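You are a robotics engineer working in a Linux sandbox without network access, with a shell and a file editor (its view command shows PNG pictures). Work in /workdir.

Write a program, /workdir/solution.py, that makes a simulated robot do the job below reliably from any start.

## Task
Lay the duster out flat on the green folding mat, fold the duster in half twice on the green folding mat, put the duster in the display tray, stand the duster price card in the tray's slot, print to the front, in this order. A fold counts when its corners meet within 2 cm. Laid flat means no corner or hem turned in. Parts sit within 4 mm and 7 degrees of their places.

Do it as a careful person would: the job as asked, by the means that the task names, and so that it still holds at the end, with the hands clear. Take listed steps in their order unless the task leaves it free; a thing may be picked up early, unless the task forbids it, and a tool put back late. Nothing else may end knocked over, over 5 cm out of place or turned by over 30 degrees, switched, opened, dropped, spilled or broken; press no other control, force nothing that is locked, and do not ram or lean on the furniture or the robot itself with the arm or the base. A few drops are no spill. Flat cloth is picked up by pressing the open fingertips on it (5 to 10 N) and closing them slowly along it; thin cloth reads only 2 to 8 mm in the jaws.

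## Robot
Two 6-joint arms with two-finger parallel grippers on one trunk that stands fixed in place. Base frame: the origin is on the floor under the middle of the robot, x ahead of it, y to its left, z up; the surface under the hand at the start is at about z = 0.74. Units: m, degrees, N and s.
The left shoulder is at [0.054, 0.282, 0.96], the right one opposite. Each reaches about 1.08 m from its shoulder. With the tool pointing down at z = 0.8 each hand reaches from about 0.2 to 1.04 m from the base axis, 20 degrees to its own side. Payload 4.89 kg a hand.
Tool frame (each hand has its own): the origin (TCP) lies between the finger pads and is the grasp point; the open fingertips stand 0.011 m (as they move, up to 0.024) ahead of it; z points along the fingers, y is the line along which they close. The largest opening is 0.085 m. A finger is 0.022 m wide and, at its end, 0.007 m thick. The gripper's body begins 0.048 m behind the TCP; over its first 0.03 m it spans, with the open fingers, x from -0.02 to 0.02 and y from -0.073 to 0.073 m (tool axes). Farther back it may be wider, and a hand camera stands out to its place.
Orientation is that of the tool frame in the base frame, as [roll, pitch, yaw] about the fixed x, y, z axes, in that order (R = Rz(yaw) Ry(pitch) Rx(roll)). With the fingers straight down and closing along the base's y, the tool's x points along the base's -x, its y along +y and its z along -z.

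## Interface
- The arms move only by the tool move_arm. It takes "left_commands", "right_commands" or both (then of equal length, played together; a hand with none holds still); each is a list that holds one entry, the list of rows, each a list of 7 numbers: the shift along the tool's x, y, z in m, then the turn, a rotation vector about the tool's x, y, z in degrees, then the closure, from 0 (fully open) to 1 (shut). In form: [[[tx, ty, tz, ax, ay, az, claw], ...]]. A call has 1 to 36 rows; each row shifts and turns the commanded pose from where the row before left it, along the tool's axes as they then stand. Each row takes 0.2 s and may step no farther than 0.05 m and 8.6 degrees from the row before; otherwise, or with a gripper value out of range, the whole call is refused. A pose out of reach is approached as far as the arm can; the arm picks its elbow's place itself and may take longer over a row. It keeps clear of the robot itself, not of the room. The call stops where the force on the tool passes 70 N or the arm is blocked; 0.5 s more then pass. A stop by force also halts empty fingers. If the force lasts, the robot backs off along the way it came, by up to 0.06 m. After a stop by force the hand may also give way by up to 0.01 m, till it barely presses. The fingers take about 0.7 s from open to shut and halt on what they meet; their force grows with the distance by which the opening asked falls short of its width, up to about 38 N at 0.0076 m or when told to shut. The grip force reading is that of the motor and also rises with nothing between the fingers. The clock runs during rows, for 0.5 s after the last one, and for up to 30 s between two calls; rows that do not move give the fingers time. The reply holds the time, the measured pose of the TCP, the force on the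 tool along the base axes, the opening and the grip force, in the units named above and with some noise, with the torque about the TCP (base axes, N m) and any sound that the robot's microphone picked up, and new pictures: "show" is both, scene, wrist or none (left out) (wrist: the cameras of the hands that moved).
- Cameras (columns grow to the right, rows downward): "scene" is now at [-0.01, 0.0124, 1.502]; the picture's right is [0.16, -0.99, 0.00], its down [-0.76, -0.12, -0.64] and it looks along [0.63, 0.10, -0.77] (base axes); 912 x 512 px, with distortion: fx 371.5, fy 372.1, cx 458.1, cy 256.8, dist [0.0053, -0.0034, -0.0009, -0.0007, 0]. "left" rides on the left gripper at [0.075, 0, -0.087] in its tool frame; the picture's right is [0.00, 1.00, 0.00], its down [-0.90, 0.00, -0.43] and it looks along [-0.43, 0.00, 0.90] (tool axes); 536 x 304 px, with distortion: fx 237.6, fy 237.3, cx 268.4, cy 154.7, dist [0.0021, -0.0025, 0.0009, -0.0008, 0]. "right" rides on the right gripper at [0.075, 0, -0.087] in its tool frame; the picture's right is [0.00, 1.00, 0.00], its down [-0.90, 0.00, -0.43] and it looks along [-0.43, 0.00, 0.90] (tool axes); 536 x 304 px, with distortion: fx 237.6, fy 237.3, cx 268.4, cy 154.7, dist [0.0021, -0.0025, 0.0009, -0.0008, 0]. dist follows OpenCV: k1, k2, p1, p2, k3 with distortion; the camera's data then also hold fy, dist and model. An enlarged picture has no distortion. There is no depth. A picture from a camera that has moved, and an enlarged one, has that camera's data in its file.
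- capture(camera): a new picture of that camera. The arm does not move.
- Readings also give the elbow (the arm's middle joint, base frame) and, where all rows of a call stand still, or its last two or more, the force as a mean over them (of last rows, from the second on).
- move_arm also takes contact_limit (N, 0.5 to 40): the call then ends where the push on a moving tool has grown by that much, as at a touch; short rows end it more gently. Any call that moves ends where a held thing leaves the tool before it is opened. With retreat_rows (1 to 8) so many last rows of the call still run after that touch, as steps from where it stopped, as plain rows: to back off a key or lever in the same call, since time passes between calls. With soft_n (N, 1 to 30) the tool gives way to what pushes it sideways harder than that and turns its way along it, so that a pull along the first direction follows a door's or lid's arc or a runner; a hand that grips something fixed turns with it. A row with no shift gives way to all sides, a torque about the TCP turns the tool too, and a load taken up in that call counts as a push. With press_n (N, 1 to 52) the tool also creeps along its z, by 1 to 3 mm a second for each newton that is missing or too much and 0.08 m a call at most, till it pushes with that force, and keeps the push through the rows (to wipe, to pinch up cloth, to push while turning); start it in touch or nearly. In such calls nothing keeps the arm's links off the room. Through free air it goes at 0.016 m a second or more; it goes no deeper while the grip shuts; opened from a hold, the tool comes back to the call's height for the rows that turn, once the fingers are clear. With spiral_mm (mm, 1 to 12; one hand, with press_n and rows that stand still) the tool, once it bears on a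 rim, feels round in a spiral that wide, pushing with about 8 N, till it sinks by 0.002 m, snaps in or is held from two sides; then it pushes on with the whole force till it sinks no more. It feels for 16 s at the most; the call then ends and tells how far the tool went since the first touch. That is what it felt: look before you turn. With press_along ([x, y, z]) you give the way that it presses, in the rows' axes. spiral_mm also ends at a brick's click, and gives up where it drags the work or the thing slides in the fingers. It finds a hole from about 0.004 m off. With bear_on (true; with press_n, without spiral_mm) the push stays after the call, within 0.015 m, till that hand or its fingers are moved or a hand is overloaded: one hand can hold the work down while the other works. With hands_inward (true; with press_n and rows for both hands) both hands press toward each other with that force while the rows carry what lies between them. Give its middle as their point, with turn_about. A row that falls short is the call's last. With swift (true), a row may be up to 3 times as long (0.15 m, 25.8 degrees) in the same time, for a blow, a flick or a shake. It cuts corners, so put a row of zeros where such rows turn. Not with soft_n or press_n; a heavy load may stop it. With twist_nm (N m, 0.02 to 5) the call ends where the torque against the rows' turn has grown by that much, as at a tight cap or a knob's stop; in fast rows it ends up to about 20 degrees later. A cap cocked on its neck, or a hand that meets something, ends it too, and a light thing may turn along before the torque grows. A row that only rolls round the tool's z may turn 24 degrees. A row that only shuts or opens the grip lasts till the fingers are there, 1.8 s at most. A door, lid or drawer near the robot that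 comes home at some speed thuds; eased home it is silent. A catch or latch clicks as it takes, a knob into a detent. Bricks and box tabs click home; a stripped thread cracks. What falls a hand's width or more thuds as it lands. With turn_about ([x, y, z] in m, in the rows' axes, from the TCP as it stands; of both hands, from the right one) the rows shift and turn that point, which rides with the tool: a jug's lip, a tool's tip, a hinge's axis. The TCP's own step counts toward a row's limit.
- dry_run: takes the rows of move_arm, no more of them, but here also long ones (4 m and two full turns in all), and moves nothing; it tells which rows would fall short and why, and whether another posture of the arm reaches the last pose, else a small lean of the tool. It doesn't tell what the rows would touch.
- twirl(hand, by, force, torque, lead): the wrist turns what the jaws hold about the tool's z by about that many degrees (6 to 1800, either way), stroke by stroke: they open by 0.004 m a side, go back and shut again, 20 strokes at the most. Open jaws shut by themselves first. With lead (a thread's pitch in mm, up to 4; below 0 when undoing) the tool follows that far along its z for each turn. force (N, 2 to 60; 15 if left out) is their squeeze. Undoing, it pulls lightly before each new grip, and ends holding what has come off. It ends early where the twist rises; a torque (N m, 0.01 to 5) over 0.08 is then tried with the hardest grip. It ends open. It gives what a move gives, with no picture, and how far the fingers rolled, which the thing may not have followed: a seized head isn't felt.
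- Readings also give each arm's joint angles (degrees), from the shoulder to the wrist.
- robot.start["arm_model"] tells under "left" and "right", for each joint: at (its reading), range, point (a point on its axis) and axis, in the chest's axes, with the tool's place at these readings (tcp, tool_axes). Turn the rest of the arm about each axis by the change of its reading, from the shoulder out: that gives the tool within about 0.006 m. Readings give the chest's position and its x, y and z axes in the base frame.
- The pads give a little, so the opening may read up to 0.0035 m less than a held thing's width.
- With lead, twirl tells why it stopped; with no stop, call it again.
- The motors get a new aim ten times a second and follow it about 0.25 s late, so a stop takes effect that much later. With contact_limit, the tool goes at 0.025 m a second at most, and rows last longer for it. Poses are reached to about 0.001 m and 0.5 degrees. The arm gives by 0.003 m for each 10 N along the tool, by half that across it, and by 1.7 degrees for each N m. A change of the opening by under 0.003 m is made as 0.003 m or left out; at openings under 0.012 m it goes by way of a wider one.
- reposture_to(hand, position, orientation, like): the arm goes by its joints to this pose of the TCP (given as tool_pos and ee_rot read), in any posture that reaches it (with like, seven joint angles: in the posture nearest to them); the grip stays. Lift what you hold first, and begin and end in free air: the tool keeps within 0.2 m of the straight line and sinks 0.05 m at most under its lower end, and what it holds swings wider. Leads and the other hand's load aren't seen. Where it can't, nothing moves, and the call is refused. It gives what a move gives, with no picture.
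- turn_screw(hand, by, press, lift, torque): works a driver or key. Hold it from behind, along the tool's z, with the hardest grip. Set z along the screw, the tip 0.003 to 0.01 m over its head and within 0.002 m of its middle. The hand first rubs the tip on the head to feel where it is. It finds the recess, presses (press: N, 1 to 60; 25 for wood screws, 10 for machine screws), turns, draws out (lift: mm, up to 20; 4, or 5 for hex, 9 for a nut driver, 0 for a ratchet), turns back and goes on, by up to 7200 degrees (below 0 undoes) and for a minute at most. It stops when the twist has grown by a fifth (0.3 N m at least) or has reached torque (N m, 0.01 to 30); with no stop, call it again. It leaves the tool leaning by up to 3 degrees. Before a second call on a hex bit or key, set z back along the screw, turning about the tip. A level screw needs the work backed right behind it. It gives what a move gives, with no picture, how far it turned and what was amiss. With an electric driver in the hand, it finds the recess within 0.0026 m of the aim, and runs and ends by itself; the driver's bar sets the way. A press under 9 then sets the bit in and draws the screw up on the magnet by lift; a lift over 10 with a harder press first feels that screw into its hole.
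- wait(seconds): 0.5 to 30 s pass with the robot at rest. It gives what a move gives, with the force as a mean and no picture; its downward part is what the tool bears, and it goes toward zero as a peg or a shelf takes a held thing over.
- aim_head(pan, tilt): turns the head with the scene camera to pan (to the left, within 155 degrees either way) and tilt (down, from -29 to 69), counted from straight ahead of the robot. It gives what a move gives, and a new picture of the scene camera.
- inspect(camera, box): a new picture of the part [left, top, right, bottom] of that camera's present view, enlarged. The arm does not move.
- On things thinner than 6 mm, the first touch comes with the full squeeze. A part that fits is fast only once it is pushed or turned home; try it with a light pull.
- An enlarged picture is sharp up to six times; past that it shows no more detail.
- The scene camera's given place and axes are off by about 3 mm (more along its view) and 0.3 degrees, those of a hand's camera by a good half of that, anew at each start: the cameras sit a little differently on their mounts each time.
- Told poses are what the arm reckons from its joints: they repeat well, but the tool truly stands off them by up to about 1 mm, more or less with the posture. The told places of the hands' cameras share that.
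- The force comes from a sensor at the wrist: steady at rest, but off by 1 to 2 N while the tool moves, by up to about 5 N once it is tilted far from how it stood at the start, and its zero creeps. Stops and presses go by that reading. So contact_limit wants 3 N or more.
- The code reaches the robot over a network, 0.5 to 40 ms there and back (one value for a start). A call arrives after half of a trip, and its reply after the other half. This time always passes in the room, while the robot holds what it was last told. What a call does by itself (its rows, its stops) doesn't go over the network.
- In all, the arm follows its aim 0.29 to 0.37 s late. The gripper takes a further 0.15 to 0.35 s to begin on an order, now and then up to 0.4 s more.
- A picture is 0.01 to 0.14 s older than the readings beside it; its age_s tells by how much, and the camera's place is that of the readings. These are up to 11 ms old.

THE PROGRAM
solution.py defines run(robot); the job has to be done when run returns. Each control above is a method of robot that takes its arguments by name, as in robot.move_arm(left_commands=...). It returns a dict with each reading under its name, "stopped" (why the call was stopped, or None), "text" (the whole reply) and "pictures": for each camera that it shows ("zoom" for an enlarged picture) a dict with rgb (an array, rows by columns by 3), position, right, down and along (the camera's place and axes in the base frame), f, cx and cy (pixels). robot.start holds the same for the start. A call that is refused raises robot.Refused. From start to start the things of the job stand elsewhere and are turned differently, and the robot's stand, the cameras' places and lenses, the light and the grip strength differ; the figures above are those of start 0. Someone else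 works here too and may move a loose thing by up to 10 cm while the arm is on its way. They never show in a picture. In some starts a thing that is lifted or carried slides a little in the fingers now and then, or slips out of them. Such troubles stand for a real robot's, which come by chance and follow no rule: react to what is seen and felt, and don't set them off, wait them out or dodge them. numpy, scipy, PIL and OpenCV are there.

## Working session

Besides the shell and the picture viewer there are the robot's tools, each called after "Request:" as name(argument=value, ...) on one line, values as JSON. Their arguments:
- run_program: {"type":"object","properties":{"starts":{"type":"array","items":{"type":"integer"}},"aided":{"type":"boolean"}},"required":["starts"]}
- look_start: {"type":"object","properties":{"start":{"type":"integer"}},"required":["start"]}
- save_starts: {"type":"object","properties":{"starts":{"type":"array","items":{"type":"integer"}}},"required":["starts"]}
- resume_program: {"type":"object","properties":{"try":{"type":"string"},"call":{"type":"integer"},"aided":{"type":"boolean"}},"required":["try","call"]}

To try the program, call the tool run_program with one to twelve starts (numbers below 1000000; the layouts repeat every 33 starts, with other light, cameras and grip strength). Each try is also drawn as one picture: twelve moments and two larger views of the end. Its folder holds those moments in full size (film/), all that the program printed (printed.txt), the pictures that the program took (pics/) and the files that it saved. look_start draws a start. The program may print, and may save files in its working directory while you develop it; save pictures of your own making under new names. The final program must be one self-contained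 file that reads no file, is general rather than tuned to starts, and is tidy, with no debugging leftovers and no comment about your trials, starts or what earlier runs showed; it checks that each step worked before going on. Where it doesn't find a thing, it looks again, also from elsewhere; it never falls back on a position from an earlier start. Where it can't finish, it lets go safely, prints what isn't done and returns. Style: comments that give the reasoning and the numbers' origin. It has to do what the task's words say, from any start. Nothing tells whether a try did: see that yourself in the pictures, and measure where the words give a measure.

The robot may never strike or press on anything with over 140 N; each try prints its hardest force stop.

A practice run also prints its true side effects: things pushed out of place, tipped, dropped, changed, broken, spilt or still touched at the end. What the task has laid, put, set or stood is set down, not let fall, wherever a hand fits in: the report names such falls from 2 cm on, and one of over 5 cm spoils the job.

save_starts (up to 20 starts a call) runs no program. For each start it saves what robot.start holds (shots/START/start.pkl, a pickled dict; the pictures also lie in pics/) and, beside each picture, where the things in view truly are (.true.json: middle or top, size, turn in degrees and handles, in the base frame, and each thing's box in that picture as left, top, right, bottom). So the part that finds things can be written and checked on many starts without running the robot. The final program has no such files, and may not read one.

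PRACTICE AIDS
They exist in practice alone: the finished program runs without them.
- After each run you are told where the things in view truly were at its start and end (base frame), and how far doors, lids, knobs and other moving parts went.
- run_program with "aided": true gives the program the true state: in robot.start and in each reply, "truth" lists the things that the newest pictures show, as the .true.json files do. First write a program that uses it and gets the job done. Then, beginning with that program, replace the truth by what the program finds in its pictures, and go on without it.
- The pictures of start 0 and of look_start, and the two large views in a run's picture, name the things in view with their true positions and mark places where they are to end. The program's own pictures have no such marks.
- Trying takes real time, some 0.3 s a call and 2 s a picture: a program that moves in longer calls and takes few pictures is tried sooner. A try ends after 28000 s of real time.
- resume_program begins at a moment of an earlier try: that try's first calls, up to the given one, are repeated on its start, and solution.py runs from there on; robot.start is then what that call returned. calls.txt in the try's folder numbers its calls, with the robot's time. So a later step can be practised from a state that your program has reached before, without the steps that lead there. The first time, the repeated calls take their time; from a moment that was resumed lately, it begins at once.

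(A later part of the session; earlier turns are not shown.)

```bash
cd /workdir; mkdir -p dev view; cat > dev/list.py <<'E'
import json,pickle,numpy as np
for s in range(33):
    th={}
    for c in ['left','right','scene']:
        for t in json.load(open(f'shots/{s}/pics/000_{c}.true.json'))['things']: th[t['name']]=t
    d=pickle.load(open(f'shots/{s}/start.pkl','rb'))
    print(s, 'L',d['left_tool_pos'],'R',d['right_tool_pos'],d['head pan, tilt'], d['pictures']['scene']['position'], d['chest position'])
    for n,t in th.items():
        print('    ',n,{k:v for k,v in t.items() if k not in('name','box','corners','own_corners')})
E
python3 dev/list.py
python3 - <<'E'
import cv2,numpy as np
for k in range(0,33,6):
    ims=[cv2.imread(f'/workdir/shots/{s}/pics/000_scene.png') for s in range(k,min(k+6,33))]
    while len(ims)<6: ims.append(ims[0]*0)
    cv2.imwrite(f'/workdir/view/m{k}.png',np.vstack([np.hstack(ims[i:i+2]) for i in (0,2,4)]))
E
```

```text
0 L [0.4939, 0.2661, 1.0807] R [0.552, -0.098, 1.0603] [9.2, 50.1] [-0.01    0.0124  1.502 ] [0.0, -0.0, 0.9601]
     duster {'centre': [0.859, 0.192, 0.759], 'top_z': 0.804, 'lies_open': 0.41}
     green folding mat {'top': [0.776, 0.206, 0.742], 'size': [0.4, 0.39], 'yaw': -135.0}
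     tray {'top': [0.497, 0.005, 0.744], 'size': [0.214, 0.214], 'yaw': -135.0}
     duster price card {'centre': [0.64, -0.088, 0.782], 'size': [0.098, 0.001, 0.072], 'yaw': -139.0, 'tilt': 2, 'foot_top_z': [0.746, 0.818]}
     card stand {'centre': [0.641, -0.089, 0.752], 'size': [0.12, 0.05, 0.024], 'yaw': -139.0, 'tilt': 0, 'foot_top_z': [0.74, 0.764]}
     display tray {'centre': [0.502, 0.001, 0.765], 'size': [0.22, 0.232, 0.05], 'yaw': -135.0, 'tilt': 0, 'foot_top_z': [0.74, 0.79]}
1 L [0.6789, 0.2658, 1.0609] R [0.6182, -0.2586, 1.0529] [8.5, 52.3] [-0.0121  0.0111  1.499 ] [-0.0001, 0.0001, 0.9601]
     duster {'centre': [0.764, 0.121, 0.76], 'top_z': 0.809, 'lies_open': 0.4}
     green folding mat {'top': [0.741, 0.171, 0.742], 'size': [0.4, 0.39], 'yaw': -135.0}
     tray {'top': [0.462, -0.03, 0.744], 'size': [0.214, 0.214], 'yaw': -135.0}
     duster price card {'centre': [0.617, -0.2, 0.782], 'size': [0.098, 0.001, 0.072], 'yaw': -162.0, 'tilt': 2, 'foot_top_z': [0.746, 0.818]}
     card stand {'centre': [0.618, -0.201, 0.752], 'size': [0.12, 0.05, 0.024], 'yaw': -162.0, 'tilt': 0, 'foot_top_z': [0.74, 0.764]}
     travel bottle {'centre': [0.9, 0.521, 0.793], 'size': [0.04, 0.04, 0.107], 'yaw': -150.0, 'tilt': 0, 'foot_top_z': [0.74, 0.847]}
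     display tray {'centre': [0.466, -0.035, 0.765], 'size': [0.22, 0.232, 0.05], 'yaw': -135.0, 'tilt': 0, 'foot_top_z': [0.74, 0.79]}
     price ticket {'centre': [0.946, 0.412, 0.808], 'size': [0.066, 0.048, 0.001], 'yaw': -135.0, 'tilt': 90, 'foot_top_z': [0.773, 0.843]}
2 L [0.6586, 0.2712, 1.0257] R [0.6557, -0.1814, 0.9872] [7.2, 52.0] [-0.0114  0.0094  1.4996] [-0.0, -0.0001, 0.96]
     duster {'centre': [0.822, 0.109, 0.759], 'top_z': 0.804, 'lies_open': 0.4}
     green folding mat {'top': [0.741, 0.171, 0.742], 'size': [0.4, 0.39], 'yaw': -135.0}
     tray {'top': [0.462, -0.03, 0.744], 'size': [0.214, 0.214], 'yaw': -135.0}
     duster price card {'centre': [0.655, -0.168, 0.782], 'size': [0.098, 0.001, 0.072], 'yaw': -154.0, 'tilt': 2, 'foot_top_z': [0.746, 0.818]}
     card stand {'centre': [0.656, -0.169, 0.752], 'size': [0.12, 0.05, 0.024], 'yaw': -154.0, 'tilt': 0, 'foot_top_z': [0.74, 0.764]}
     display tray {'centre': [0.466, -0.035, 0.765], 'size': [0.22, 0.232, 0.05], 'yaw': -135.0, 'tilt': 0, 'foot_top_z': [0.74, 0.79]}
     travel bottle {'centre': [0.9, 0.521, 0.793], 'size': [0.04, 0.04, 0.107], 'yaw': -150.0, 'tilt': 0, 'foot_top_z': [0.74, 0.847]}
     price ticket {'centre': [0.946, 0.412, 0.808], 'size': [0.066, 0.048, 0.001], 'yaw': -135.0, 'tilt': 90, 'foot_top_z': [0.773, 0.843]}
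3 L [0.6357, 0.4978, 0.9856] R [0.6453, -0.2208, 0.9847] [8.7, 51.5] [-0.0113  0.0114  1.5002] [-0.0002, 0.0001, 0.9601]
     duster {'centre': [0.828, 0.201, 0.758], 'top_z': 0.806, 'lies_open': 0.39}
     green folding mat {'top': [0.741, 0.242, 0.742], 'size': [0.4, 0.39], 'yaw': -135.0}
     tray {'top': [0.462, 0.04, 0.744], 'size': [0.214, 0.214], 'yaw': -135.0}
     duster price card {'centre': [0.711, -0.144, 0.782], 'size': [0.098, 0.001, 0.072], 'yaw': -156.0, 'tilt': 2, 'foot_top_z': [0.746, 0.818]}
     card stand {'centre': [0.711, -0.145, 0.752], 'size': [0.12, 0.05, 0.024], 'yaw': -156.0, 'tilt': 0, 'foot_top_z': [0.74, 0.764]}
     travel bottle {'centre': [0.964, 0.634, 0.793], 'size': [0.04, 0.04, 0.107], 'yaw': -95.0, 'tilt': 0, 'foot_top_z': [0.74, 0.847]}
     price ticket {'centre': [1.007, 0.543, 0.808], 'size': [0.066, 0.048, 0.001], 'yaw': -135.0, 'tilt': 90, 'foot_top_z': [0.775, 0.842]}
     display tray {'centre': [0.466, 0.036, 0.765], 'size': [0.22, 0.232, 0.05], 'yaw': -135.0, 'tilt': 0, 'foot_top_z': [0.74, 0.79]}
4 L [0.6003, 0.3791, 1.0351] R [0.5411, -0.1461, 1.0843] [6.8, 51.9] [-0.0114  0.0089  1.4996] [-0.0001, 0.0002, 0.9601]
     duster {'centre': [0.746, 0.137, 0.761], 'top_z': 0.8, 'lies_open': 0.36}
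     green folding mat {'top': [0.741, 0.171, 0.742], 'size': [0.4, 0.39], 'yaw': -135.0}
     tray {'top': [0.462, -0.03, 0.744], 'size': [0.214, 0.214], 'yaw': -135.0}
     duster price card {'centre': [0.693, -0.192, 0.782], 'size': [0.098, 0.001, 0.072], 'yaw': -100.0, 'tilt': 2, 'foot_top_z': [0.746, 0.818]}
     display tray {'centre': [0.466, -0.035, 0.765], 'size': [0.22, 0.232, 0.05], 'yaw': -135.0, 'tilt': 0, 'foot_top_z': [0.74, 0.79]}
     travel bottle {'centre': [0.9, 0.521, 0.793], 'size': [0.04, 0.04, 0.107], 'yaw': -150.0, 'tilt': 0, 'foot_top_z': [0.74, 0.847]}
     card stand {'centre': [0.694, -0.192, 0.752], 'size': [0.12, 0.05, 0.024], 'yaw': -100.0, 'tilt': 0, 'foot_top_z': [0.74, 0.764]}
     price ticket {'centre': [0.946, 0.412, 0.808], 'size': [0.066, 0.048, 0.001], 'yaw': -135.0, 'tilt': 90, 'foot_top_z': [0.773, 0.843]}
5 L [0.5816, 0.4311, 1.0043] R [0.588, -0.1378, 1.0312] [12.1, 51.1] [-0.0116  0.0159  1.5007] [-0.0, 0.0, 0.96]
     duster {'centre': [0.819, 0.295, 0.759], 'top_z': 0.805, 'lies_open': 0.41}
     green folding mat {'top': [0.741, 0.313, 0.742], 'size': [0.4, 0.39], 'yaw': -135.0}
     tray {'top': [0.462, 0.111, 0.744], 'size': [0.214, 0.214], 'yaw': -135.0}
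     duster price card {'centre': [0.662, -0.053, 0.782], 'size': [0.098, 0.001, 0.072], 'yaw': -164.0, 'tilt': 2, 'foot_top_z': [0.746, 0.818]}
     card stand {'centre': [0.662, -0.054, 0.752], 'size': [0.12, 0.05, 0.024], 'yaw': -164.0, 'tilt': 0, 'foot_top_z': [0.74, 0.764]}
     display tray {'centre': [0.466, 0.107, 0.765], 'size': [0.22, 0.232, 0.05], 'yaw': -135.0, 'tilt': 0, 'foot_top_z': [0.74, 0.79]}
     travel bottle {'centre': [0.9, 0.663, 0.793], 'size': [0.04, 0.04, 0.107], 'yaw': -150.0, 'tilt': 0, 'foot_top_z': [0.74, 0.847]}
     price ticket {'centre': [0.946, 0.553, 0.808], 'size': [0.066, 0.048, 0.001], 'yaw': -135.0, 'tilt': 90, 'foot_top_z': [0.773, 0.843]}
6 L [0.664, 0.4222, 0.9994] R [0.5233, -0.1996, 1.0761] [5.7, 51.8] [-0.0111  0.0075  1.4997] [-0.0002, -0.0001, 0.9599]
     duster {'centre': [0.755, 0.097, 0.759], 'top_z': 0.795, 'lies_open': 0.4}
     green folding mat {'top': [0.741, 0.171, 0.742], 'size': [0.4, 0.39], 'yaw': -135.0}
     tray {'top': [0.462, -0.03, 0.744], 'size': [0.214, 0.214], 'yaw': -135.0}
     duster price card {'centre': [0.722, -0.192, 0.782], 'size': [0.098, 0.001, 0.072], 'yaw': -155.0, 'tilt': 2, 'foot_top_z': [0.746, 0.818]}
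     travel bottle {'centre': [0.964, 0.564, 0.793], 'size': [0.04, 0.04, 0.107], 'yaw': -95.0, 'tilt': 0, 'foot_top_z': [0.74, 0.847]}
     price ticket {'centre': [1.007, 0.473, 0.808], 'size': [0.066, 0.048, 0.001], 'yaw': -135.0, 'tilt': 90, 'foot_top_z': [0.775, 0.842]}
     display tray {'centre': [0.466, -0.035, 0.765], 'size': [0.22, 0.232, 0.05], 'yaw': -135.0, 'tilt': 0, 'foot_top_z': [0.74, 0.79]}
     card stand {'centre': [0.722, -0.193, 0.752], 'size': [0.12, 0.05, 0.024], 'yaw': -155.0, 'tilt': 0, 'foot_top_z': [0.74, 0.764]}
7 L [0.5551, 0.3356, 1.0166] R [0.5481, -0.1166, 1.063] [6.1, 50.2] [-0.0096  0.0082  1.5019] [-0.0, -0.0, 0.9599]
     duster {'centre': [0.889, 0.183, 0.762], 'top_z': 0.813, 'lies_open': 0.36}
     green folding mat {'top': [0.776, 0.206, 0.742], 'size': [0.4, 0.39], 'yaw': -135.0}
     tray {'top': [0.497, 0.005, 0.744], 'size': [0.214, 0.214], 'yaw': -135.0}
     duster price card {'centre': [0.801, -0.122, 0.782], 'size': [0.098, 0.001, 0.072], 'yaw': -144.0, 'tilt': 2, 'foot_top_z': [0.746, 0.818]}
     display tray {'centre': [0.502, 0.001, 0.765], 'size': [0.22, 0.232, 0.05], 'yaw': -135.0, 'tilt': 0, 'foot_top_z': [0.74, 0.79]}
     card stand {'centre': [0.801, -0.122, 0.752], 'size': [0.12, 0.05, 0.024], 'yaw': -144.0, 'tilt': 0, 'foot_top_z': [0.74, 0.764]}
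     travel bottle {'centre': [0.893, 0.493, 0.793], 'size': [0.04, 0.04, 0.107], 'yaw': -163.0, 'tilt': 0, 'foot_top_z': [0.74, 0.847]}
8 L [0.5603, -0.0115, 1.0105] R [0.402, -0.4756, 0.9814] [-31.0, 50.4] [-0.0203 -0.0395  1.5016] [-0.0001, 0.0001, 0.96]
     duster {'centre': [0.678, -0.558, 0.761], 'top_z': 0.806, 'lies_open': 0.37}
     green folding mat {'top': [0.695, -0.453, 0.742], 'size': [0.4, 0.39], 'yaw': -180.0}
     tray {'top': [0.355, -0.398, 0.744], 'size': [0.214, 0.214], 'yaw': -180.0}
     duster price card {'centre': [0.357, -0.63, 0.782], 'size': [0.098, 0.001, 0.072], 'yaw': -168.0, 'tilt': 2, 'foot_top_z': [0.746, 0.818]}
     display tray {'centre': [0.355, -0.404, 0.765], 'size': [0.22, 0.232, 0.05], 'yaw': -180.0, 'tilt': 0, 'foot_top_z': [0.74, 0.79]}
     card stand {'centre': [0.357, -0.631, 0.752], 'size': [0.12, 0.05, 0.024], 'yaw': -168.0, 'tilt': 0, 'foot_top_z': [0.74, 0.764]}
9 L [0.5487, 0.3277, 1.001] R [0.6117, -0.1786, 0.9866] [1.0, 51.8] [-1.0700e-02  1.3000e-03  1.4997e+00] [0.0002, -0.0001, 0.96]
     duster {'centre': [0.786, 0.053, 0.762], 'top_z': 0.799, 'lies_open': 0.31}
     green folding mat {'top': [0.741, 0.171, 0.742], 'size': [0.4, 0.39], 'yaw': -135.0}
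     tray {'top': [0.462, -0.03, 0.744], 'size': [0.214, 0.214], 'yaw': -135.0}
     duster price card {'centre': [0.704, -0.18, 0.782], 'size': [0.098, 0.001, 0.072], 'yaw': -134.0, 'tilt': 2, 'foot_top_z': [0.746, 0.818]}
     card stand {'centre': [0.705, -0.181, 0.752], 'size': [0.12, 0.05, 0.024], 'yaw': -134.0, 'tilt': 0, 'foot_top_z': [0.74, 0.764]}
     display tray {'centre': [0.466, -0.035, 0.765], 'size': [0.22, 0.232, 0.05], 'yaw': -135.0, 'tilt': 0, 'foot_top_z': [0.74, 0.79]}
     travel bottle {'centre': [0.858, 0.457, 0.793], 'size': [0.04, 0.04, 0.107], 'yaw': -163.0, 'tilt': 0, 'foot_top_z': [0.74, 0.847]}
     price ticket {'centre': [0.946, 0.412, 0.808], 'size': [0.066, 0.048, 0.001], 'yaw': -135.0, 'tilt': 90, 'foot_top_z': [0.773, 0.843]}
10 L [0.6964, 0.3734, 1.0087] R [0.6752, -0.2739, 1.0375] [3.2, 51.6] [-0.0106  0.0042  1.5001] [0.0, -0.0001, 0.96]
     duster {'centre': [0.812, 0.047, 0.76], 'top_z': 0.798, 'lies_open': 0.4}
     green folding mat {'top': [0.741, 0.171, 0.742], 'size': [0.4, 0.39], 'yaw': -135.0}
     tray {'top': [0.462, -0.03, 0.744], 'size': [0.214, 0.214], 'yaw': -135.0}
     duster price card {'centre': [0.578, -0.171, 0.782], 'size': [0.098, 0.001, 0.072], 'yaw': -136.0, 'tilt': 2, 'foot_top_z': [0.746, 0.818]}
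     travel bottle {'centre': [0.964, 0.564, 0.793], 'size': [0.04, 0.04, 0.107], 'yaw': -95.0, 'tilt': 0, 'foot_top_z': [0.74, 0.847]}
     card stand {'centre': [0.579, -0.171, 0.752], 'size': [0.12, 0.05, 0.024], 'yaw': -136.0, 'tilt': 0, 'foot_top_z': [0.74, 0.764]}
     price ticket {'centre': [1.007, 0.473, 0.808], 'size': [0.066, 0.048, 0.001], 'yaw': -135.0, 'tilt': 90, 'foot_top_z': [0.775, 0.842]}
     display tray {'centre': [0.466, -0.035, 0.765], 'size': [0.22, 0.232, 0.05], 'yaw': -135.0, 'tilt': 0, 'foot_top_z': [0.74, 0.79]}
11 L [0.5572, 0.2202, 1.0007] R [0.5356, -0.1662, 1.0044] [5.9, 51.3] [-0.0105  0.0078  1.5005] [0.0001, -0.0, 0.9601]
     duster {'centre': [0.807, 0.164, 0.76], 'top_z': 0.801, 'lies_open': 0.32}
     green folding mat {'top': [0.741, 0.171, 0.742], 'size': [0.4, 0.39], 'yaw': -135.0}
     tray {'top': [0.462, -0.03, 0.744], 'size': [0.214, 0.214], 'yaw': -135.0}
     duster price card {'centre': [0.619, -0.175, 0.782], 'size': [0.098, 0.001, 0.072], 'yaw': -123.0, 'tilt': 2, 'foot_top_z': [0.746, 0.818]}
     card stand {'centre': [0.62, -0.176, 0.752], 'size': [0.12, 0.05, 0.024], 'yaw': -123.0, 'tilt': 0, 'foot_top_z': [0.74, 0.764]}
     display tray {'centre': [0.466, -0.035, 0.765], 'size': [0.22, 0.232, 0.05], 'yaw': -135.0, 'tilt': 0, 'foot_top_z': [0.74, 0.79]}
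     travel bottle {'centre': [0.858, 0.457, 0.793], 'size': [0.04, 0.04, 0.107], 'yaw': -163.0, 'tilt': 0, 'foot_top_z': [0.74, 0.847]}
12 L [0.5894, 0.2495, 0.9898] R [0.6374, -0.2308, 0.9908] [0.1, 52.8] [-0.0117  0.      1.4984] [-0.0, 0.0001, 0.96]
     duster {'centre': [0.821, 0.101, 0.761], 'top_z': 0.811, 'lies_open': 0.38}
     green folding mat {'top': [0.741, 0.171, 0.742], 'size': [0.4, 0.39], 'yaw': -135.0}
     tray {'top': [0.462, -0.03, 0.744], 'size': [0.214, 0.214], 'yaw': -135.0}
     duster price card {'centre': [0.636, -0.174, 0.782], 'size': [0.098, 0.001, 0.072], 'yaw': -129.0, 'tilt': 2, 'foot_top_z': [0.746, 0.818]}
     card stand {'centre': [0.637, -0.175, 0.752], 'size': [0.12, 0.05, 0.024], 'yaw': -129.0, 'tilt': 0, 'foot_top_z': [0.74, 0.764]}
     display tray {'centre': [0.466, -0.035, 0.765], 'size': [0.22, 0.232, 0.05], 'yaw': -135.0, 'tilt': 0, 'foot_top_z': [0.74, 0.79]}
     travel bottle {'centre': [0.858, 0.457, 0.793], 'size': [0.04, 0.04, 0.107], 'yaw': -163.0, 'tilt': 0, 'foot_top_z': [0.74, 0.847]}
     price ticket {'centre': [0.946, 0.412, 0.808], 'size': [0.066, 0.048, 0.001], 'yaw': -135.0, 'tilt': 90, 'foot_top_z': [0.773, 0.843]}
13 L [0.7068, 0.3113, 0.9845] R [0.6034, -0.1171, 1.0655] [5.9, 50.2] [-0.0095  0.008   1.5019] [0.0, 0.0, 0.9598]
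     duster {'centre': [0.862, 0.154, 0.758], 'top_z': 0.798, 'lies_open': 0.38}
     green folding mat {'top': [0.776, 0.206, 0.742], 'size': [0.4, 0.39], 'yaw': -135.0}
     tray {'top': [0.497, 0.005, 0.744], 'size': [0.214, 0.214], 'yaw': -135.0}
     duster price card {'centre': [0.662, -0.179, 0.782], 'size': [0.098, 0.001, 0.072], 'yaw': -158.0, 'tilt': 2, 'foot_top_z': [0.746, 0.818]}
     card stand {'centre': [0.662, -0.18, 0.752], 'size': [0.12, 0.05, 0.024], 'yaw': -158.0, 'tilt': 0, 'foot_top_z': [0.74, 0.764]}
     travel bottle {'centre': [0.936, 0.556, 0.793], 'size': [0.04, 0.04, 0.107], 'yaw': -150.0, 'tilt': 0, 'foot_top_z': [0.74, 0.847]}
     display tray {'centre': [0.502, 0.001, 0.765], 'size': [0.22, 0.232, 0.05], 'yaw': -135.0, 'tilt': 0, 'foot_top_z': [0.74, 0.79]}
     price ticket {'centre': [1.042, 0.508, 0.808], 'size': [0.066, 0.048, 0.001], 'yaw': -135.0, 'tilt': 90, 'foot_top_z': [0.775, 0.842]}
14 L [0.6063, 0.2475, 1.08] R [0.5309, -0.1785, 1.0338] [7.6, 51.8] [-0.0113  0.01    1.4997] [0.0001, -0.0001, 0.9601]
     duster {'centre': [0.83, 0.109, 0.758], 'top_z': 0.797, 'lies_open': 0.41}
     green folding mat {'top': [0.741, 0.171, 0.742], 'size': [0.4, 0.39], 'yaw': -135.0}
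     tray {'top': [0.462, -0.03, 0.744], 'size': [0.214, 0.214], 'yaw': -135.0}
     duster price card {'centre': [0.636, -0.192, 0.782], 'size': [0.098, 0.001, 0.072], 'yaw': -113.0, 'tilt': 2, 'foot_top_z': [0.746, 0.818]}
     card stand {'centre': [0.637, -0.192, 0.752], 'size': [0.12, 0.05, 0.024], 'yaw': -113.0, 'tilt': 0, 'foot_top_z': [0.74, 0.764]}
     display tray {'centre': [0.466, -0.035, 0.765], 'size': [0.22, 0.232, 0.05], 'yaw': -135.0, 'tilt': 0, 'foot_top_z': [0.74, 0.79]}
     travel bottle {'centre': [0.858, 0.457, 0.793], 'size': [0.04, 0.04, 0.107], 'yaw': -163.0, 'tilt': 0, 'foot_top_z': [0.74, 0.847]}
15 L [0.5587, -0.0432, 1.0695] R [0.4811, -0.4987, 1.0478] [-31.8, 49.1] [-0.0199 -0.0411  1.5034] [-0.0002, 0.0001, 0.96]
< truncated lines 130-150 >
...  card stand {'centre': [0.702, -0.146, 0.752], 'size': [0.12, 0.05, 0.024], 'yaw': -170.0, 'tilt': 0, 'foot_top_z': [0.74, 0.764]}
     travel bottle {'centre': [0.964, 0.634, 0.793], 'size': [0.04, 0.04, 0.107], 'yaw': -95.0, 'tilt': 0, 'foot_top_z': [0.74, 0.847]}
     price ticket {'centre': [1.007, 0.543, 0.808], 'size': [0.066, 0.048, 0.001], 'yaw': -135.0, 'tilt': 90, 'foot_top_z': [0.775, 0.842]}
18 L [0.6301, 0.3596, 1.0298] R [0.6709, -0.2269, 1.0393] [5.0, 51.8] [-0.0109  0.0065  1.4998] [0.0002, -0.0002, 0.96]
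     duster {'centre': [0.793, 0.138, 0.762], 'top_z': 0.812, 'lies_open': 0.37}
     green folding mat {'top': [0.741, 0.171, 0.742], 'size': [0.4, 0.39], 'yaw': -135.0}
     tray {'top': [0.462, -0.03, 0.744], 'size': [0.214, 0.214], 'yaw': -135.0}
     duster price card {'centre': [0.564, -0.181, 0.782], 'size': [0.098, 0.001, 0.072], 'yaw': -137.0, 'tilt': 2, 'foot_top_z': [0.746, 0.818]}
     card stand {'centre': [0.564, -0.182, 0.752], 'size': [0.12, 0.05, 0.024], 'yaw': -137.0, 'tilt': 0, 'foot_top_z': [0.74, 0.764]}
     travel bottle {'centre': [0.9, 0.521, 0.793], 'size': [0.04, 0.04, 0.107], 'yaw': -150.0, 'tilt': 0, 'foot_top_z': [0.74, 0.847]}
     price ticket {'centre': [0.946, 0.412, 0.808], 'size': [0.066, 0.048, 0.001], 'yaw': -135.0, 'tilt': 90, 'foot_top_z': [0.773, 0.843]}
     display tray {'centre': [0.466, -0.035, 0.765], 'size': [0.22, 0.232, 0.05], 'yaw': -135.0, 'tilt': 0, 'foot_top_z': [0.74, 0.79]}
19 L [0.562, 0.2199, 1.0164] R [0.6012, -0.2393, 1.0217] [-0.3, 51.9] [-1.0800e-02 -4.0000e-04  1.4996e+00] [-0.0, 0.0001, 0.9599]
     duster {'centre': [0.761, 0.173, 0.76], 'top_z': 0.803, 'lies_open': 0.36}
     green folding mat {'top': [0.741, 0.171, 0.742], 'size': [0.4, 0.39], 'yaw': -135.0}
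     tray {'top': [0.462, -0.03, 0.744], 'size': [0.214, 0.214], 'yaw': -135.0}
     duster price card {'centre': [0.684, -0.215, 0.782], 'size': [0.098, 0.001, 0.072], 'yaw': -142.0, 'tilt': 2, 'foot_top_z': [0.746, 0.818]}
     card stand {'centre': [0.685, -0.216, 0.752], 'size': [0.12, 0.05, 0.024], 'yaw': -142.0, 'tilt': 0, 'foot_top_z': [0.74, 0.764]}
     display tray {'centre': [0.466, -0.035, 0.765], 'size': [0.22, 0.232, 0.05], 'yaw': -135.0, 'tilt': 0, 'foot_top_z': [0.74, 0.79]}
     travel bottle {'centre': [0.858, 0.457, 0.793], 'size': [0.04, 0.04, 0.107], 'yaw': -163.0, 'tilt': 0, 'foot_top_z': [0.74, 0.847]}
20 L [0.6122, 0.4095, 1.0331] R [0.5518, -0.1016, 1.0107] [8.8, 51.1] [-0.0109  0.0117  1.5007] [-0.0, 0.0001, 0.9601]
     duster {'centre': [0.766, 0.211, 0.763], 'top_z': 0.808, 'lies_open': 0.33}
     green folding mat {'top': [0.741, 0.242, 0.742], 'size': [0.4, 0.39], 'yaw': -135.0}
     tray {'top': [0.462, 0.04, 0.744], 'size': [0.214, 0.214], 'yaw': -135.0}
     duster price card {'centre': [0.749, -0.095, 0.782], 'size': [0.098, 0.001, 0.072], 'yaw': -136.0, 'tilt': 2, 'foot_top_z': [0.746, 0.818]}
     display tray {'centre': [0.466, 0.036, 0.765], 'size': [0.22, 0.232, 0.05], 'yaw': -135.0, 'tilt': 0, 'foot_top_z': [0.74, 0.79]}
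     card stand {'centre': [0.749, -0.096, 0.752], 'size': [0.12, 0.05, 0.024], 'yaw': -136.0, 'tilt': 0, 'foot_top_z': [0.74, 0.764]}
     travel bottle {'centre': [0.9, 0.592, 0.793], 'size': [0.04, 0.04, 0.107], 'yaw': -150.0, 'tilt': 0, 'foot_top_z': [0.74, 0.847]}
     price ticket {'centre': [0.946, 0.483, 0.808], 'size': [0.066, 0.048, 0.001], 'yaw': -135.0, 'tilt': 90, 'foot_top_z': [0.773, 0.843]}
21 L [0.6815, 0.402, 0.9921] R [0.41, -0.574, 0.9839] [7.6, 50.2] [-0.0098  0.0102  1.5019] [-0.0001, -0.0, 0.9601]
     duster {'centre': [0.776, 0.111, 0.758], 'top_z': 0.796, 'lies_open': 0.34}
     green folding mat {'top': [0.776, 0.206, 0.742], 'size': [0.4, 0.39], 'yaw': -135.0}
     tray {'top': [0.497, 0.005, 0.744], 'size': [0.214, 0.214], 'yaw': -135.0}
     duster price card {'centre': [0.808, -0.112, 0.782], 'size': [0.098, 0.001, 0.072], 'yaw': -166.0, 'tilt': 2, 'foot_top_z': [0.746, 0.818]}
     travel bottle {'centre': [0.999, 0.599, 0.793], 'size': [0.04, 0.04, 0.107], 'yaw': -95.0, 'tilt': 0, 'foot_top_z': [0.74, 0.847]}
     price ticket {'centre': [1.042, 0.508, 0.808], 'size': [0.066, 0.048, 0.001], 'yaw': -135.0, 'tilt': 90, 'foot_top_z': [0.775, 0.842]}
22 L [0.5595, 0.4249, 0.9926] R [0.5485, -0.116, 1.0261] [6.3, 52.0] [-0.0114  0.0082  1.4994] [-0.0, -0.0, 0.9599]
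     duster {'centre': [0.774, 0.198, 0.76], 'top_z': 0.803, 'lies_open': 0.38}
     green folding mat {'top': [0.741, 0.242, 0.742], 'size': [0.4, 0.39], 'yaw': -135.0}
     tray {'top': [0.462, 0.04, 0.744], 'size': [0.214, 0.214], 'yaw': -135.0}
     duster price card {'centre': [0.571, -0.114, 0.782], 'size': [0.098, 0.001, 0.072], 'yaw': -114.0, 'tilt': 2, 'foot_top_z': [0.746, 0.818]}
     card stand {'centre': [0.572, -0.114, 0.752], 'size': [0.12, 0.05, 0.024], 'yaw': -114.0, 'tilt': 0, 'foot_top_z': [0.74, 0.764]}
     display tray {'centre': [0.466, 0.036, 0.765], 'size': [0.22, 0.232, 0.05], 'yaw': -135.0, 'tilt': 0, 'foot_top_z': [0.74, 0.79]}
     travel bottle {'centre': [0.9, 0.592, 0.793], 'size': [0.04, 0.04, 0.107], 'yaw': -150.0, 'tilt': 0, 'foot_top_z': [0.74, 0.847]}
     price ticket {'centre': [0.946, 0.483, 0.808], 'size': [0.066, 0.048, 0.001], 'yaw': -135.0, 'tilt': 90, 'foot_top_z': [0.773, 0.843]}
23 L [0.592, 0.2733, 1.0493] R [0.7118, -0.2282, 0.9807] [4.7, 51.7] [-0.0108  0.0061  1.4999] [-0.0001, 0.0002, 0.9599]
     duster {'centre': [0.77, 0.163, 0.761], 'top_z': 0.802, 'lies_open': 0.35}
     green folding mat {'top': [0.741, 0.171, 0.742], 'size': [0.4, 0.39], 'yaw': -135.0}
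     tray {'top': [0.462, -0.03, 0.744], 'size': [0.214, 0.214], 'yaw': -135.0}
     duster price card {'centre': [0.567, -0.178, 0.782], 'size': [0.098, 0.001, 0.072], 'yaw': -133.0, 'tilt': 2, 'foot_top_z': [0.746, 0.818]}
     card stand {'centre': [0.568, -0.179, 0.752], 'size': [0.12, 0.05, 0.024], 'yaw': -133.0, 'tilt': 0, 'foot_top_z': [0.74, 0.764]}
     display tray {'centre': [0.466, -0.035, 0.765], 'size': [0.22, 0.232, 0.05], 'yaw': -135.0, 'tilt': 0, 'foot_top_z': [0.74, 0.79]}
     travel bottle {'centre': [0.858, 0.457, 0.793], 'size': [0.04, 0.04, 0.107], 'yaw': -163.0, 'tilt': 0, 'foot_top_z': [0.74, 0.847]}
24 L [0.6383, 0.3878, 1.0312] R [0.5526, -0.0931, 1.0567] [9.6, 51.3] [-0.0113  0.0127  1.5005] [0.0, 0.0001, 0.9599]
     duster {'centre': [0.816, 0.239, 0.76], 'top_z': 0.808, 'lies_open': 0.37}
     green folding mat {'top': [0.741, 0.242, 0.742], 'size': [0.4, 0.39], 'yaw': -135.0}
     tray {'top': [0.462, 0.04, 0.744], 'size': [0.214, 0.214], 'yaw': -135.0}
     duster price card {'centre': [0.706, -0.113, 0.782], 'size': [0.098, 0.001, 0.072], 'yaw': -113.0, 'tilt': 2, 'foot_top_z': [0.746, 0.818]}
     display tray {'centre': [0.466, 0.036, 0.765], 'size': [0.22, 0.232, 0.05], 'yaw': -135.0, 'tilt': 0, 'foot_top_z': [0.74, 0.79]}
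     card stand {'centre': [0.707, -0.114, 0.752], 'size': [0.12, 0.05, 0.024], 'yaw': -113.0, 'tilt': 0, 'foot_top_z': [0.74, 0.764]}
     travel bottle {'centre': [0.9, 0.592, 0.793], 'size': [0.04, 0.04, 0.107], 'yaw': -150.0, 'tilt': 0, 'foot_top_z': [0.74, 0.847]}
     price ticket {'centre': [0.946, 0.483, 0.808], 'size': [0.066, 0.048, 0.001], 'yaw': -135.0, 'tilt': 90, 'foot_top_z': [0.773, 0.843]}
25 L [0.5191, 0.2118, 1.0207] R [0.6908, -0.2768, 0.9954] [11.4, 52.6] [-0.0129  0.0147  1.4987] [0.0, -0.0, 0.9603]
     duster {'centre': [0.813, 0.167, 0.759], 'top_z': 0.798, 'lies_open': 0.38}
     green folding mat {'top': [0.741, 0.171, 0.742], 'size': [0.4, 0.39], 'yaw': -135.0}
     tray {'top': [0.462, -0.03, 0.744], 'size': [0.214, 0.214], 'yaw': -135.0}
     duster price card {'centre': [0.614, -0.143, 0.782], 'size': [0.098, 0.001, 0.072], 'yaw': -125.0, 'tilt': 2, 'foot_top_z': [0.746, 0.818]}
     card stand {'centre': [0.615, -0.144, 0.752], 'size': [0.12, 0.05, 0.024], 'yaw': -125.0, 'tilt': 0, 'foot_top_z': [0.74, 0.764]}
     display tray {'centre': [0.466, -0.035, 0.765], 'size': [0.22, 0.232, 0.05], 'yaw': -135.0, 'tilt': 0, 'foot_top_z': [0.74, 0.79]}
26 L [0.5893, 0.5411, 1.0456] R [0.558, -0.0519, 1.0581] [11.1, 51.2] [-0.0115  0.0146  1.5006] [0.0002, 0.0001, 0.9599]
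     duster {'centre': [0.755, 0.239, 0.761], 'top_z': 0.804, 'lies_open': 0.37}
     green folding mat {'top': [0.741, 0.313, 0.742], 'size': [0.4, 0.39], 'yaw': -135.0}
     tray {'top': [0.462, 0.111, 0.744], 'size': [0.214, 0.214], 'yaw': -135.0}
     duster price card {'centre': [0.616, -0.026, 0.782], 'size': [0.098, 0.001, 0.072], 'yaw': -139.0, 'tilt': 2, 'foot_top_z': [0.746, 0.818]}
     card stand {'centre': [0.616, -0.026, 0.752], 'size': [0.12, 0.05, 0.024], 'yaw': -139.0, 'tilt': 0, 'foot_top_z': [0.74, 0.764]}
     display tray {'centre': [0.466, 0.107, 0.765], 'size': [0.22, 0.232, 0.05], 'yaw': -135.0, 'tilt': 0, 'foot_top_z': [0.74, 0.79]}
     travel bottle {'centre': [0.9, 0.663, 0.793], 'size': [0.04, 0.04, 0.107], 'yaw': -150.0, 'tilt': 0, 'foot_top_z': [0.74, 0.847]}
     price ticket {'centre': [0.946, 0.553, 0.808], 'size': [0.066, 0.048, 0.001], 'yaw': -135.0, 'tilt': 90, 'foot_top_z': [0.773, 0.843]}
27 L [0.6028, 0.3268, 1.0226] R [0.6846, -0.2059, 1.0188] [4.9, 51.8] [-0.0109  0.0064  1.4998] [-0.0, -0.0, 0.9601]
     duster {'centre': [0.75, 0.107, 0.76], 'top_z': 0.801, 'lies_open': 0.4}
     green folding mat {'top': [0.741, 0.171, 0.742], 'size': [0.4, 0.39], 'yaw': -135.0}
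     tray {'top': [0.462, -0.03, 0.744], 'size': [0.214, 0.214], 'yaw': -135.0}
     duster price card {'centre': [0.633, -0.136, 0.782], 'size': [0.098, 0.001, 0.072], 'yaw': -101.0, 'tilt': 2, 'foot_top_z': [0.746, 0.818]}
     card stand {'centre': [0.634, -0.136, 0.752], 'size': [0.12, 0.05, 0.024], 'yaw': -101.0, 'tilt': 0, 'foot_top_z': [0.74, 0.764]}
     travel bottle {'centre': [0.9, 0.521, 0.793], 'size': [0.04, 0.04, 0.107], 'yaw': -150.0, 'tilt': 0, 'foot_top_z': [0.74, 0.847]}
     display tray {'centre': [0.466, -0.035, 0.765], 'size': [0.22, 0.232, 0.05], 'yaw': -135.0, 'tilt': 0, 'foot_top_z': [0.74, 0.79]}
     price ticket {'centre': [0.946, 0.412, 0.808], 'size': [0.066, 0.048, 0.001], 'yaw': -135.0, 'tilt': 90, 'foot_top_z': [0.773, 0.843]}
28 L [0.6258, 0.3243, 0.9861] R [0.5339, -0.1716, 1.0394] [6.2, 50.0] [-0.0094  0.0084  1.5021] [-0.0001, 0.0002, 0.96]
     duster {'centre': [0.821, 0.212, 0.758], 'top_z': 0.8, 'lies_open': 0.41}
     green folding mat {'top': [0.776, 0.206, 0.742], 'size': [0.4, 0.39], 'yaw': -135.0}
     tray {'top': [0.497, 0.005, 0.744], 'size': [0.214, 0.214], 'yaw': -135.0}
     duster price card {'centre': [0.711, -0.173, 0.782], 'size': [0.098, 0.001, 0.072], 'yaw': -126.0, 'tilt': 2, 'foot_top_z': [0.746, 0.818]}
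     display tray {'centre': [0.502, 0.001, 0.765], 'size': [0.22, 0.232, 0.05], 'yaw': -135.0, 'tilt': 0, 'foot_top_z': [0.74, 0.79]}
     card stand {'centre': [0.712, -0.173, 0.752], 'size': [0.12, 0.05, 0.024], 'yaw': -126.0, 'tilt': 0, 'foot_top_z': [0.74, 0.764]}
     travel bottle {'centre': [0.936, 0.556, 0.793], 'size': [0.04, 0.04, 0.107], 'yaw': -150.0, 'tilt': 0, 'foot_top_z': [0.74, 0.847]}
     price ticket {'centre': [0.981, 0.447, 0.808], 'size': [0.066, 0.048, 0.001], 'yaw': -135.0, 'tilt': 90, 'foot_top_z': [0.773, 0.843]}
29 L [0.7007, 0.397, 1.0568] R [0.6246, -0.1972, 1.0651] [8.5, 52.4] [-0.0121  0.0111  1.4989] [0.0001, -0.0001, 0.9599]
     duster {'centre': [0.777, 0.102, 0.761], 'top_z': 0.797, 'lies_open': 0.34}
     green folding mat {'top': [0.741, 0.171, 0.742], 'size': [0.4, 0.39], 'yaw': -135.0}
     tray {'top': [0.462, -0.03, 0.744], 'size': [0.214, 0.214], 'yaw': -135.0}
     duster price card {'centre': [0.746, -0.186, 0.782], 'size': [0.098, 0.001, 0.072], 'yaw': -117.0, 'tilt': 2, 'foot_top_z': [0.746, 0.818]}
     travel bottle {'centre': [0.964, 0.564, 0.793], 'size': [0.04, 0.04, 0.107], 'yaw': -95.0, 'tilt': 0, 'foot_top_z': [0.74, 0.847]}
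     card stand {'centre': [0.747, -0.187, 0.752], 'size': [0.12, 0.05, 0.024], 'yaw': -117.0, 'tilt': 0, 'foot_top_z': [0.74, 0.764]}
     price ticket {'centre': [1.007, 0.473, 0.808], 'size': [0.066, 0.048, 0.001], 'yaw': -135.0, 'tilt': 90, 'foot_top_z': [0.775, 0.842]}
     display tray {'centre': [0.466, -0.035, 0.765], 'size': [0.22, 0.232, 0.05], 'yaw': -135.0, 'tilt': 0, 'foot_top_z': [0.74, 0.79]}
30 L [0.5809, 0.2036, 1.0269] R [0.551, -0.2749, 0.9818] [5.2, 50.5] [-0.0098  0.007   1.5015] [-0.0, 0.0001, 0.9601]
     duster {'centre': [0.783, 0.081, 0.76], 'top_z': 0.802, 'lies_open': 0.36}
     green folding mat {'top': [0.776, 0.136, 0.742], 'size': [0.4, 0.39], 'yaw': -135.0}
     tray {'top': [0.497, -0.066, 0.744], 'size': [0.214, 0.214], 'yaw': -135.0}
     duster price card {'centre': [0.641, -0.152, 0.782], 'size': [0.098, 0.001, 0.072], 'yaw': -136.0, 'tilt': 2, 'foot_top_z': [0.746, 0.818]}
     card stand {'centre': [0.642, -0.153, 0.752], 'size': [0.12, 0.05, 0.024], 'yaw': -136.0, 'tilt': 0, 'foot_top_z': [0.74, 0.764]}
     display tray {'centre': [0.502, -0.07, 0.765], 'size': [0.22, 0.232, 0.05], 'yaw': -135.0, 'tilt': 0, 'foot_top_z': [0.74, 0.79]}
31 L [0.5398, 0.2824, 1.0532] R [0.5908, -0.1214, 1.0604] [12.9, 51.7] [-0.0126  0.0168  1.4998] [-0.0001, -0.0, 0.96]
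     duster {'centre': [0.86, 0.166, 0.761], 'top_z': 0.801, 'lies_open': 0.32}
     green folding mat {'top': [0.776, 0.206, 0.742], 'size': [0.4, 0.39], 'yaw': -135.0}
     tray {'top': [0.497, 0.005, 0.744], 'size': [0.214, 0.214], 'yaw': -135.0}
     duster price card {'centre': [0.764, -0.145, 0.782], 'size': [0.098, 0.001, 0.072], 'yaw': -104.0, 'tilt': 2, 'foot_top_z': [0.746, 0.818]}
     display tray {'centre': [0.502, 0.001, 0.765], 'size': [0.22, 0.232, 0.05], 'yaw': -135.0, 'tilt': 0, 'foot_top_z': [0.74, 0.79]}
     card stand {'centre': [0.765, -0.145, 0.752], 'size': [0.12, 0.05, 0.024], 'yaw': -104.0, 'tilt': 0, 'foot_top_z': [0.74, 0.764]}
32 L [0.6179, 0.3785, 1.0115] R [0.5264, -0.1929, 1.0177] [2.8, 52.0] [-0.011   0.0037  1.4994] [0.0001, 0.0001, 0.96]
     duster {'centre': [0.787, 0.13, 0.758], 'top_z': 0.793, 'lies_open': 0.37}
     green folding mat {'top': [0.741, 0.171, 0.742], 'size': [0.4, 0.39], 'yaw': -135.0}
     tray {'top': [0.462, -0.03, 0.744], 'size': [0.214, 0.214], 'yaw': -135.0}
     duster price card {'centre': [0.65, -0.166, 0.782], 'size': [0.098, 0.001, 0.072], 'yaw': -146.0, 'tilt': 2, 'foot_top_z': [0.746, 0.818]}
     card stand {'centre': [0.651, -0.167, 0.752], 'size': [0.12, 0.05, 0.024], 'yaw': -146.0, 'tilt': 0, 'foot_top_z': [0.74, 0.764]}
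     display tray {'centre': [0.466, -0.035, 0.765], 'size': [0.22, 0.232, 0.05], 'yaw': -135.0, 'tilt': 0, 'foot_top_z': [0.74, 0.79]}
     travel bottle {'centre': [0.9, 0.521, 0.793], 'size': [0.04, 0.04, 0.107], 'yaw': -150.0, 'tilt': 0, 'foot_top_z': [0.74, 0.847]}
     price ticket {'centre': [1.007, 0.473, 0.808], 'size': [0.066, 0.048, 0.001], 'yaw': -135.0, 'tilt': 90, 'foot_top_z': [0.775, 0.842]}
```

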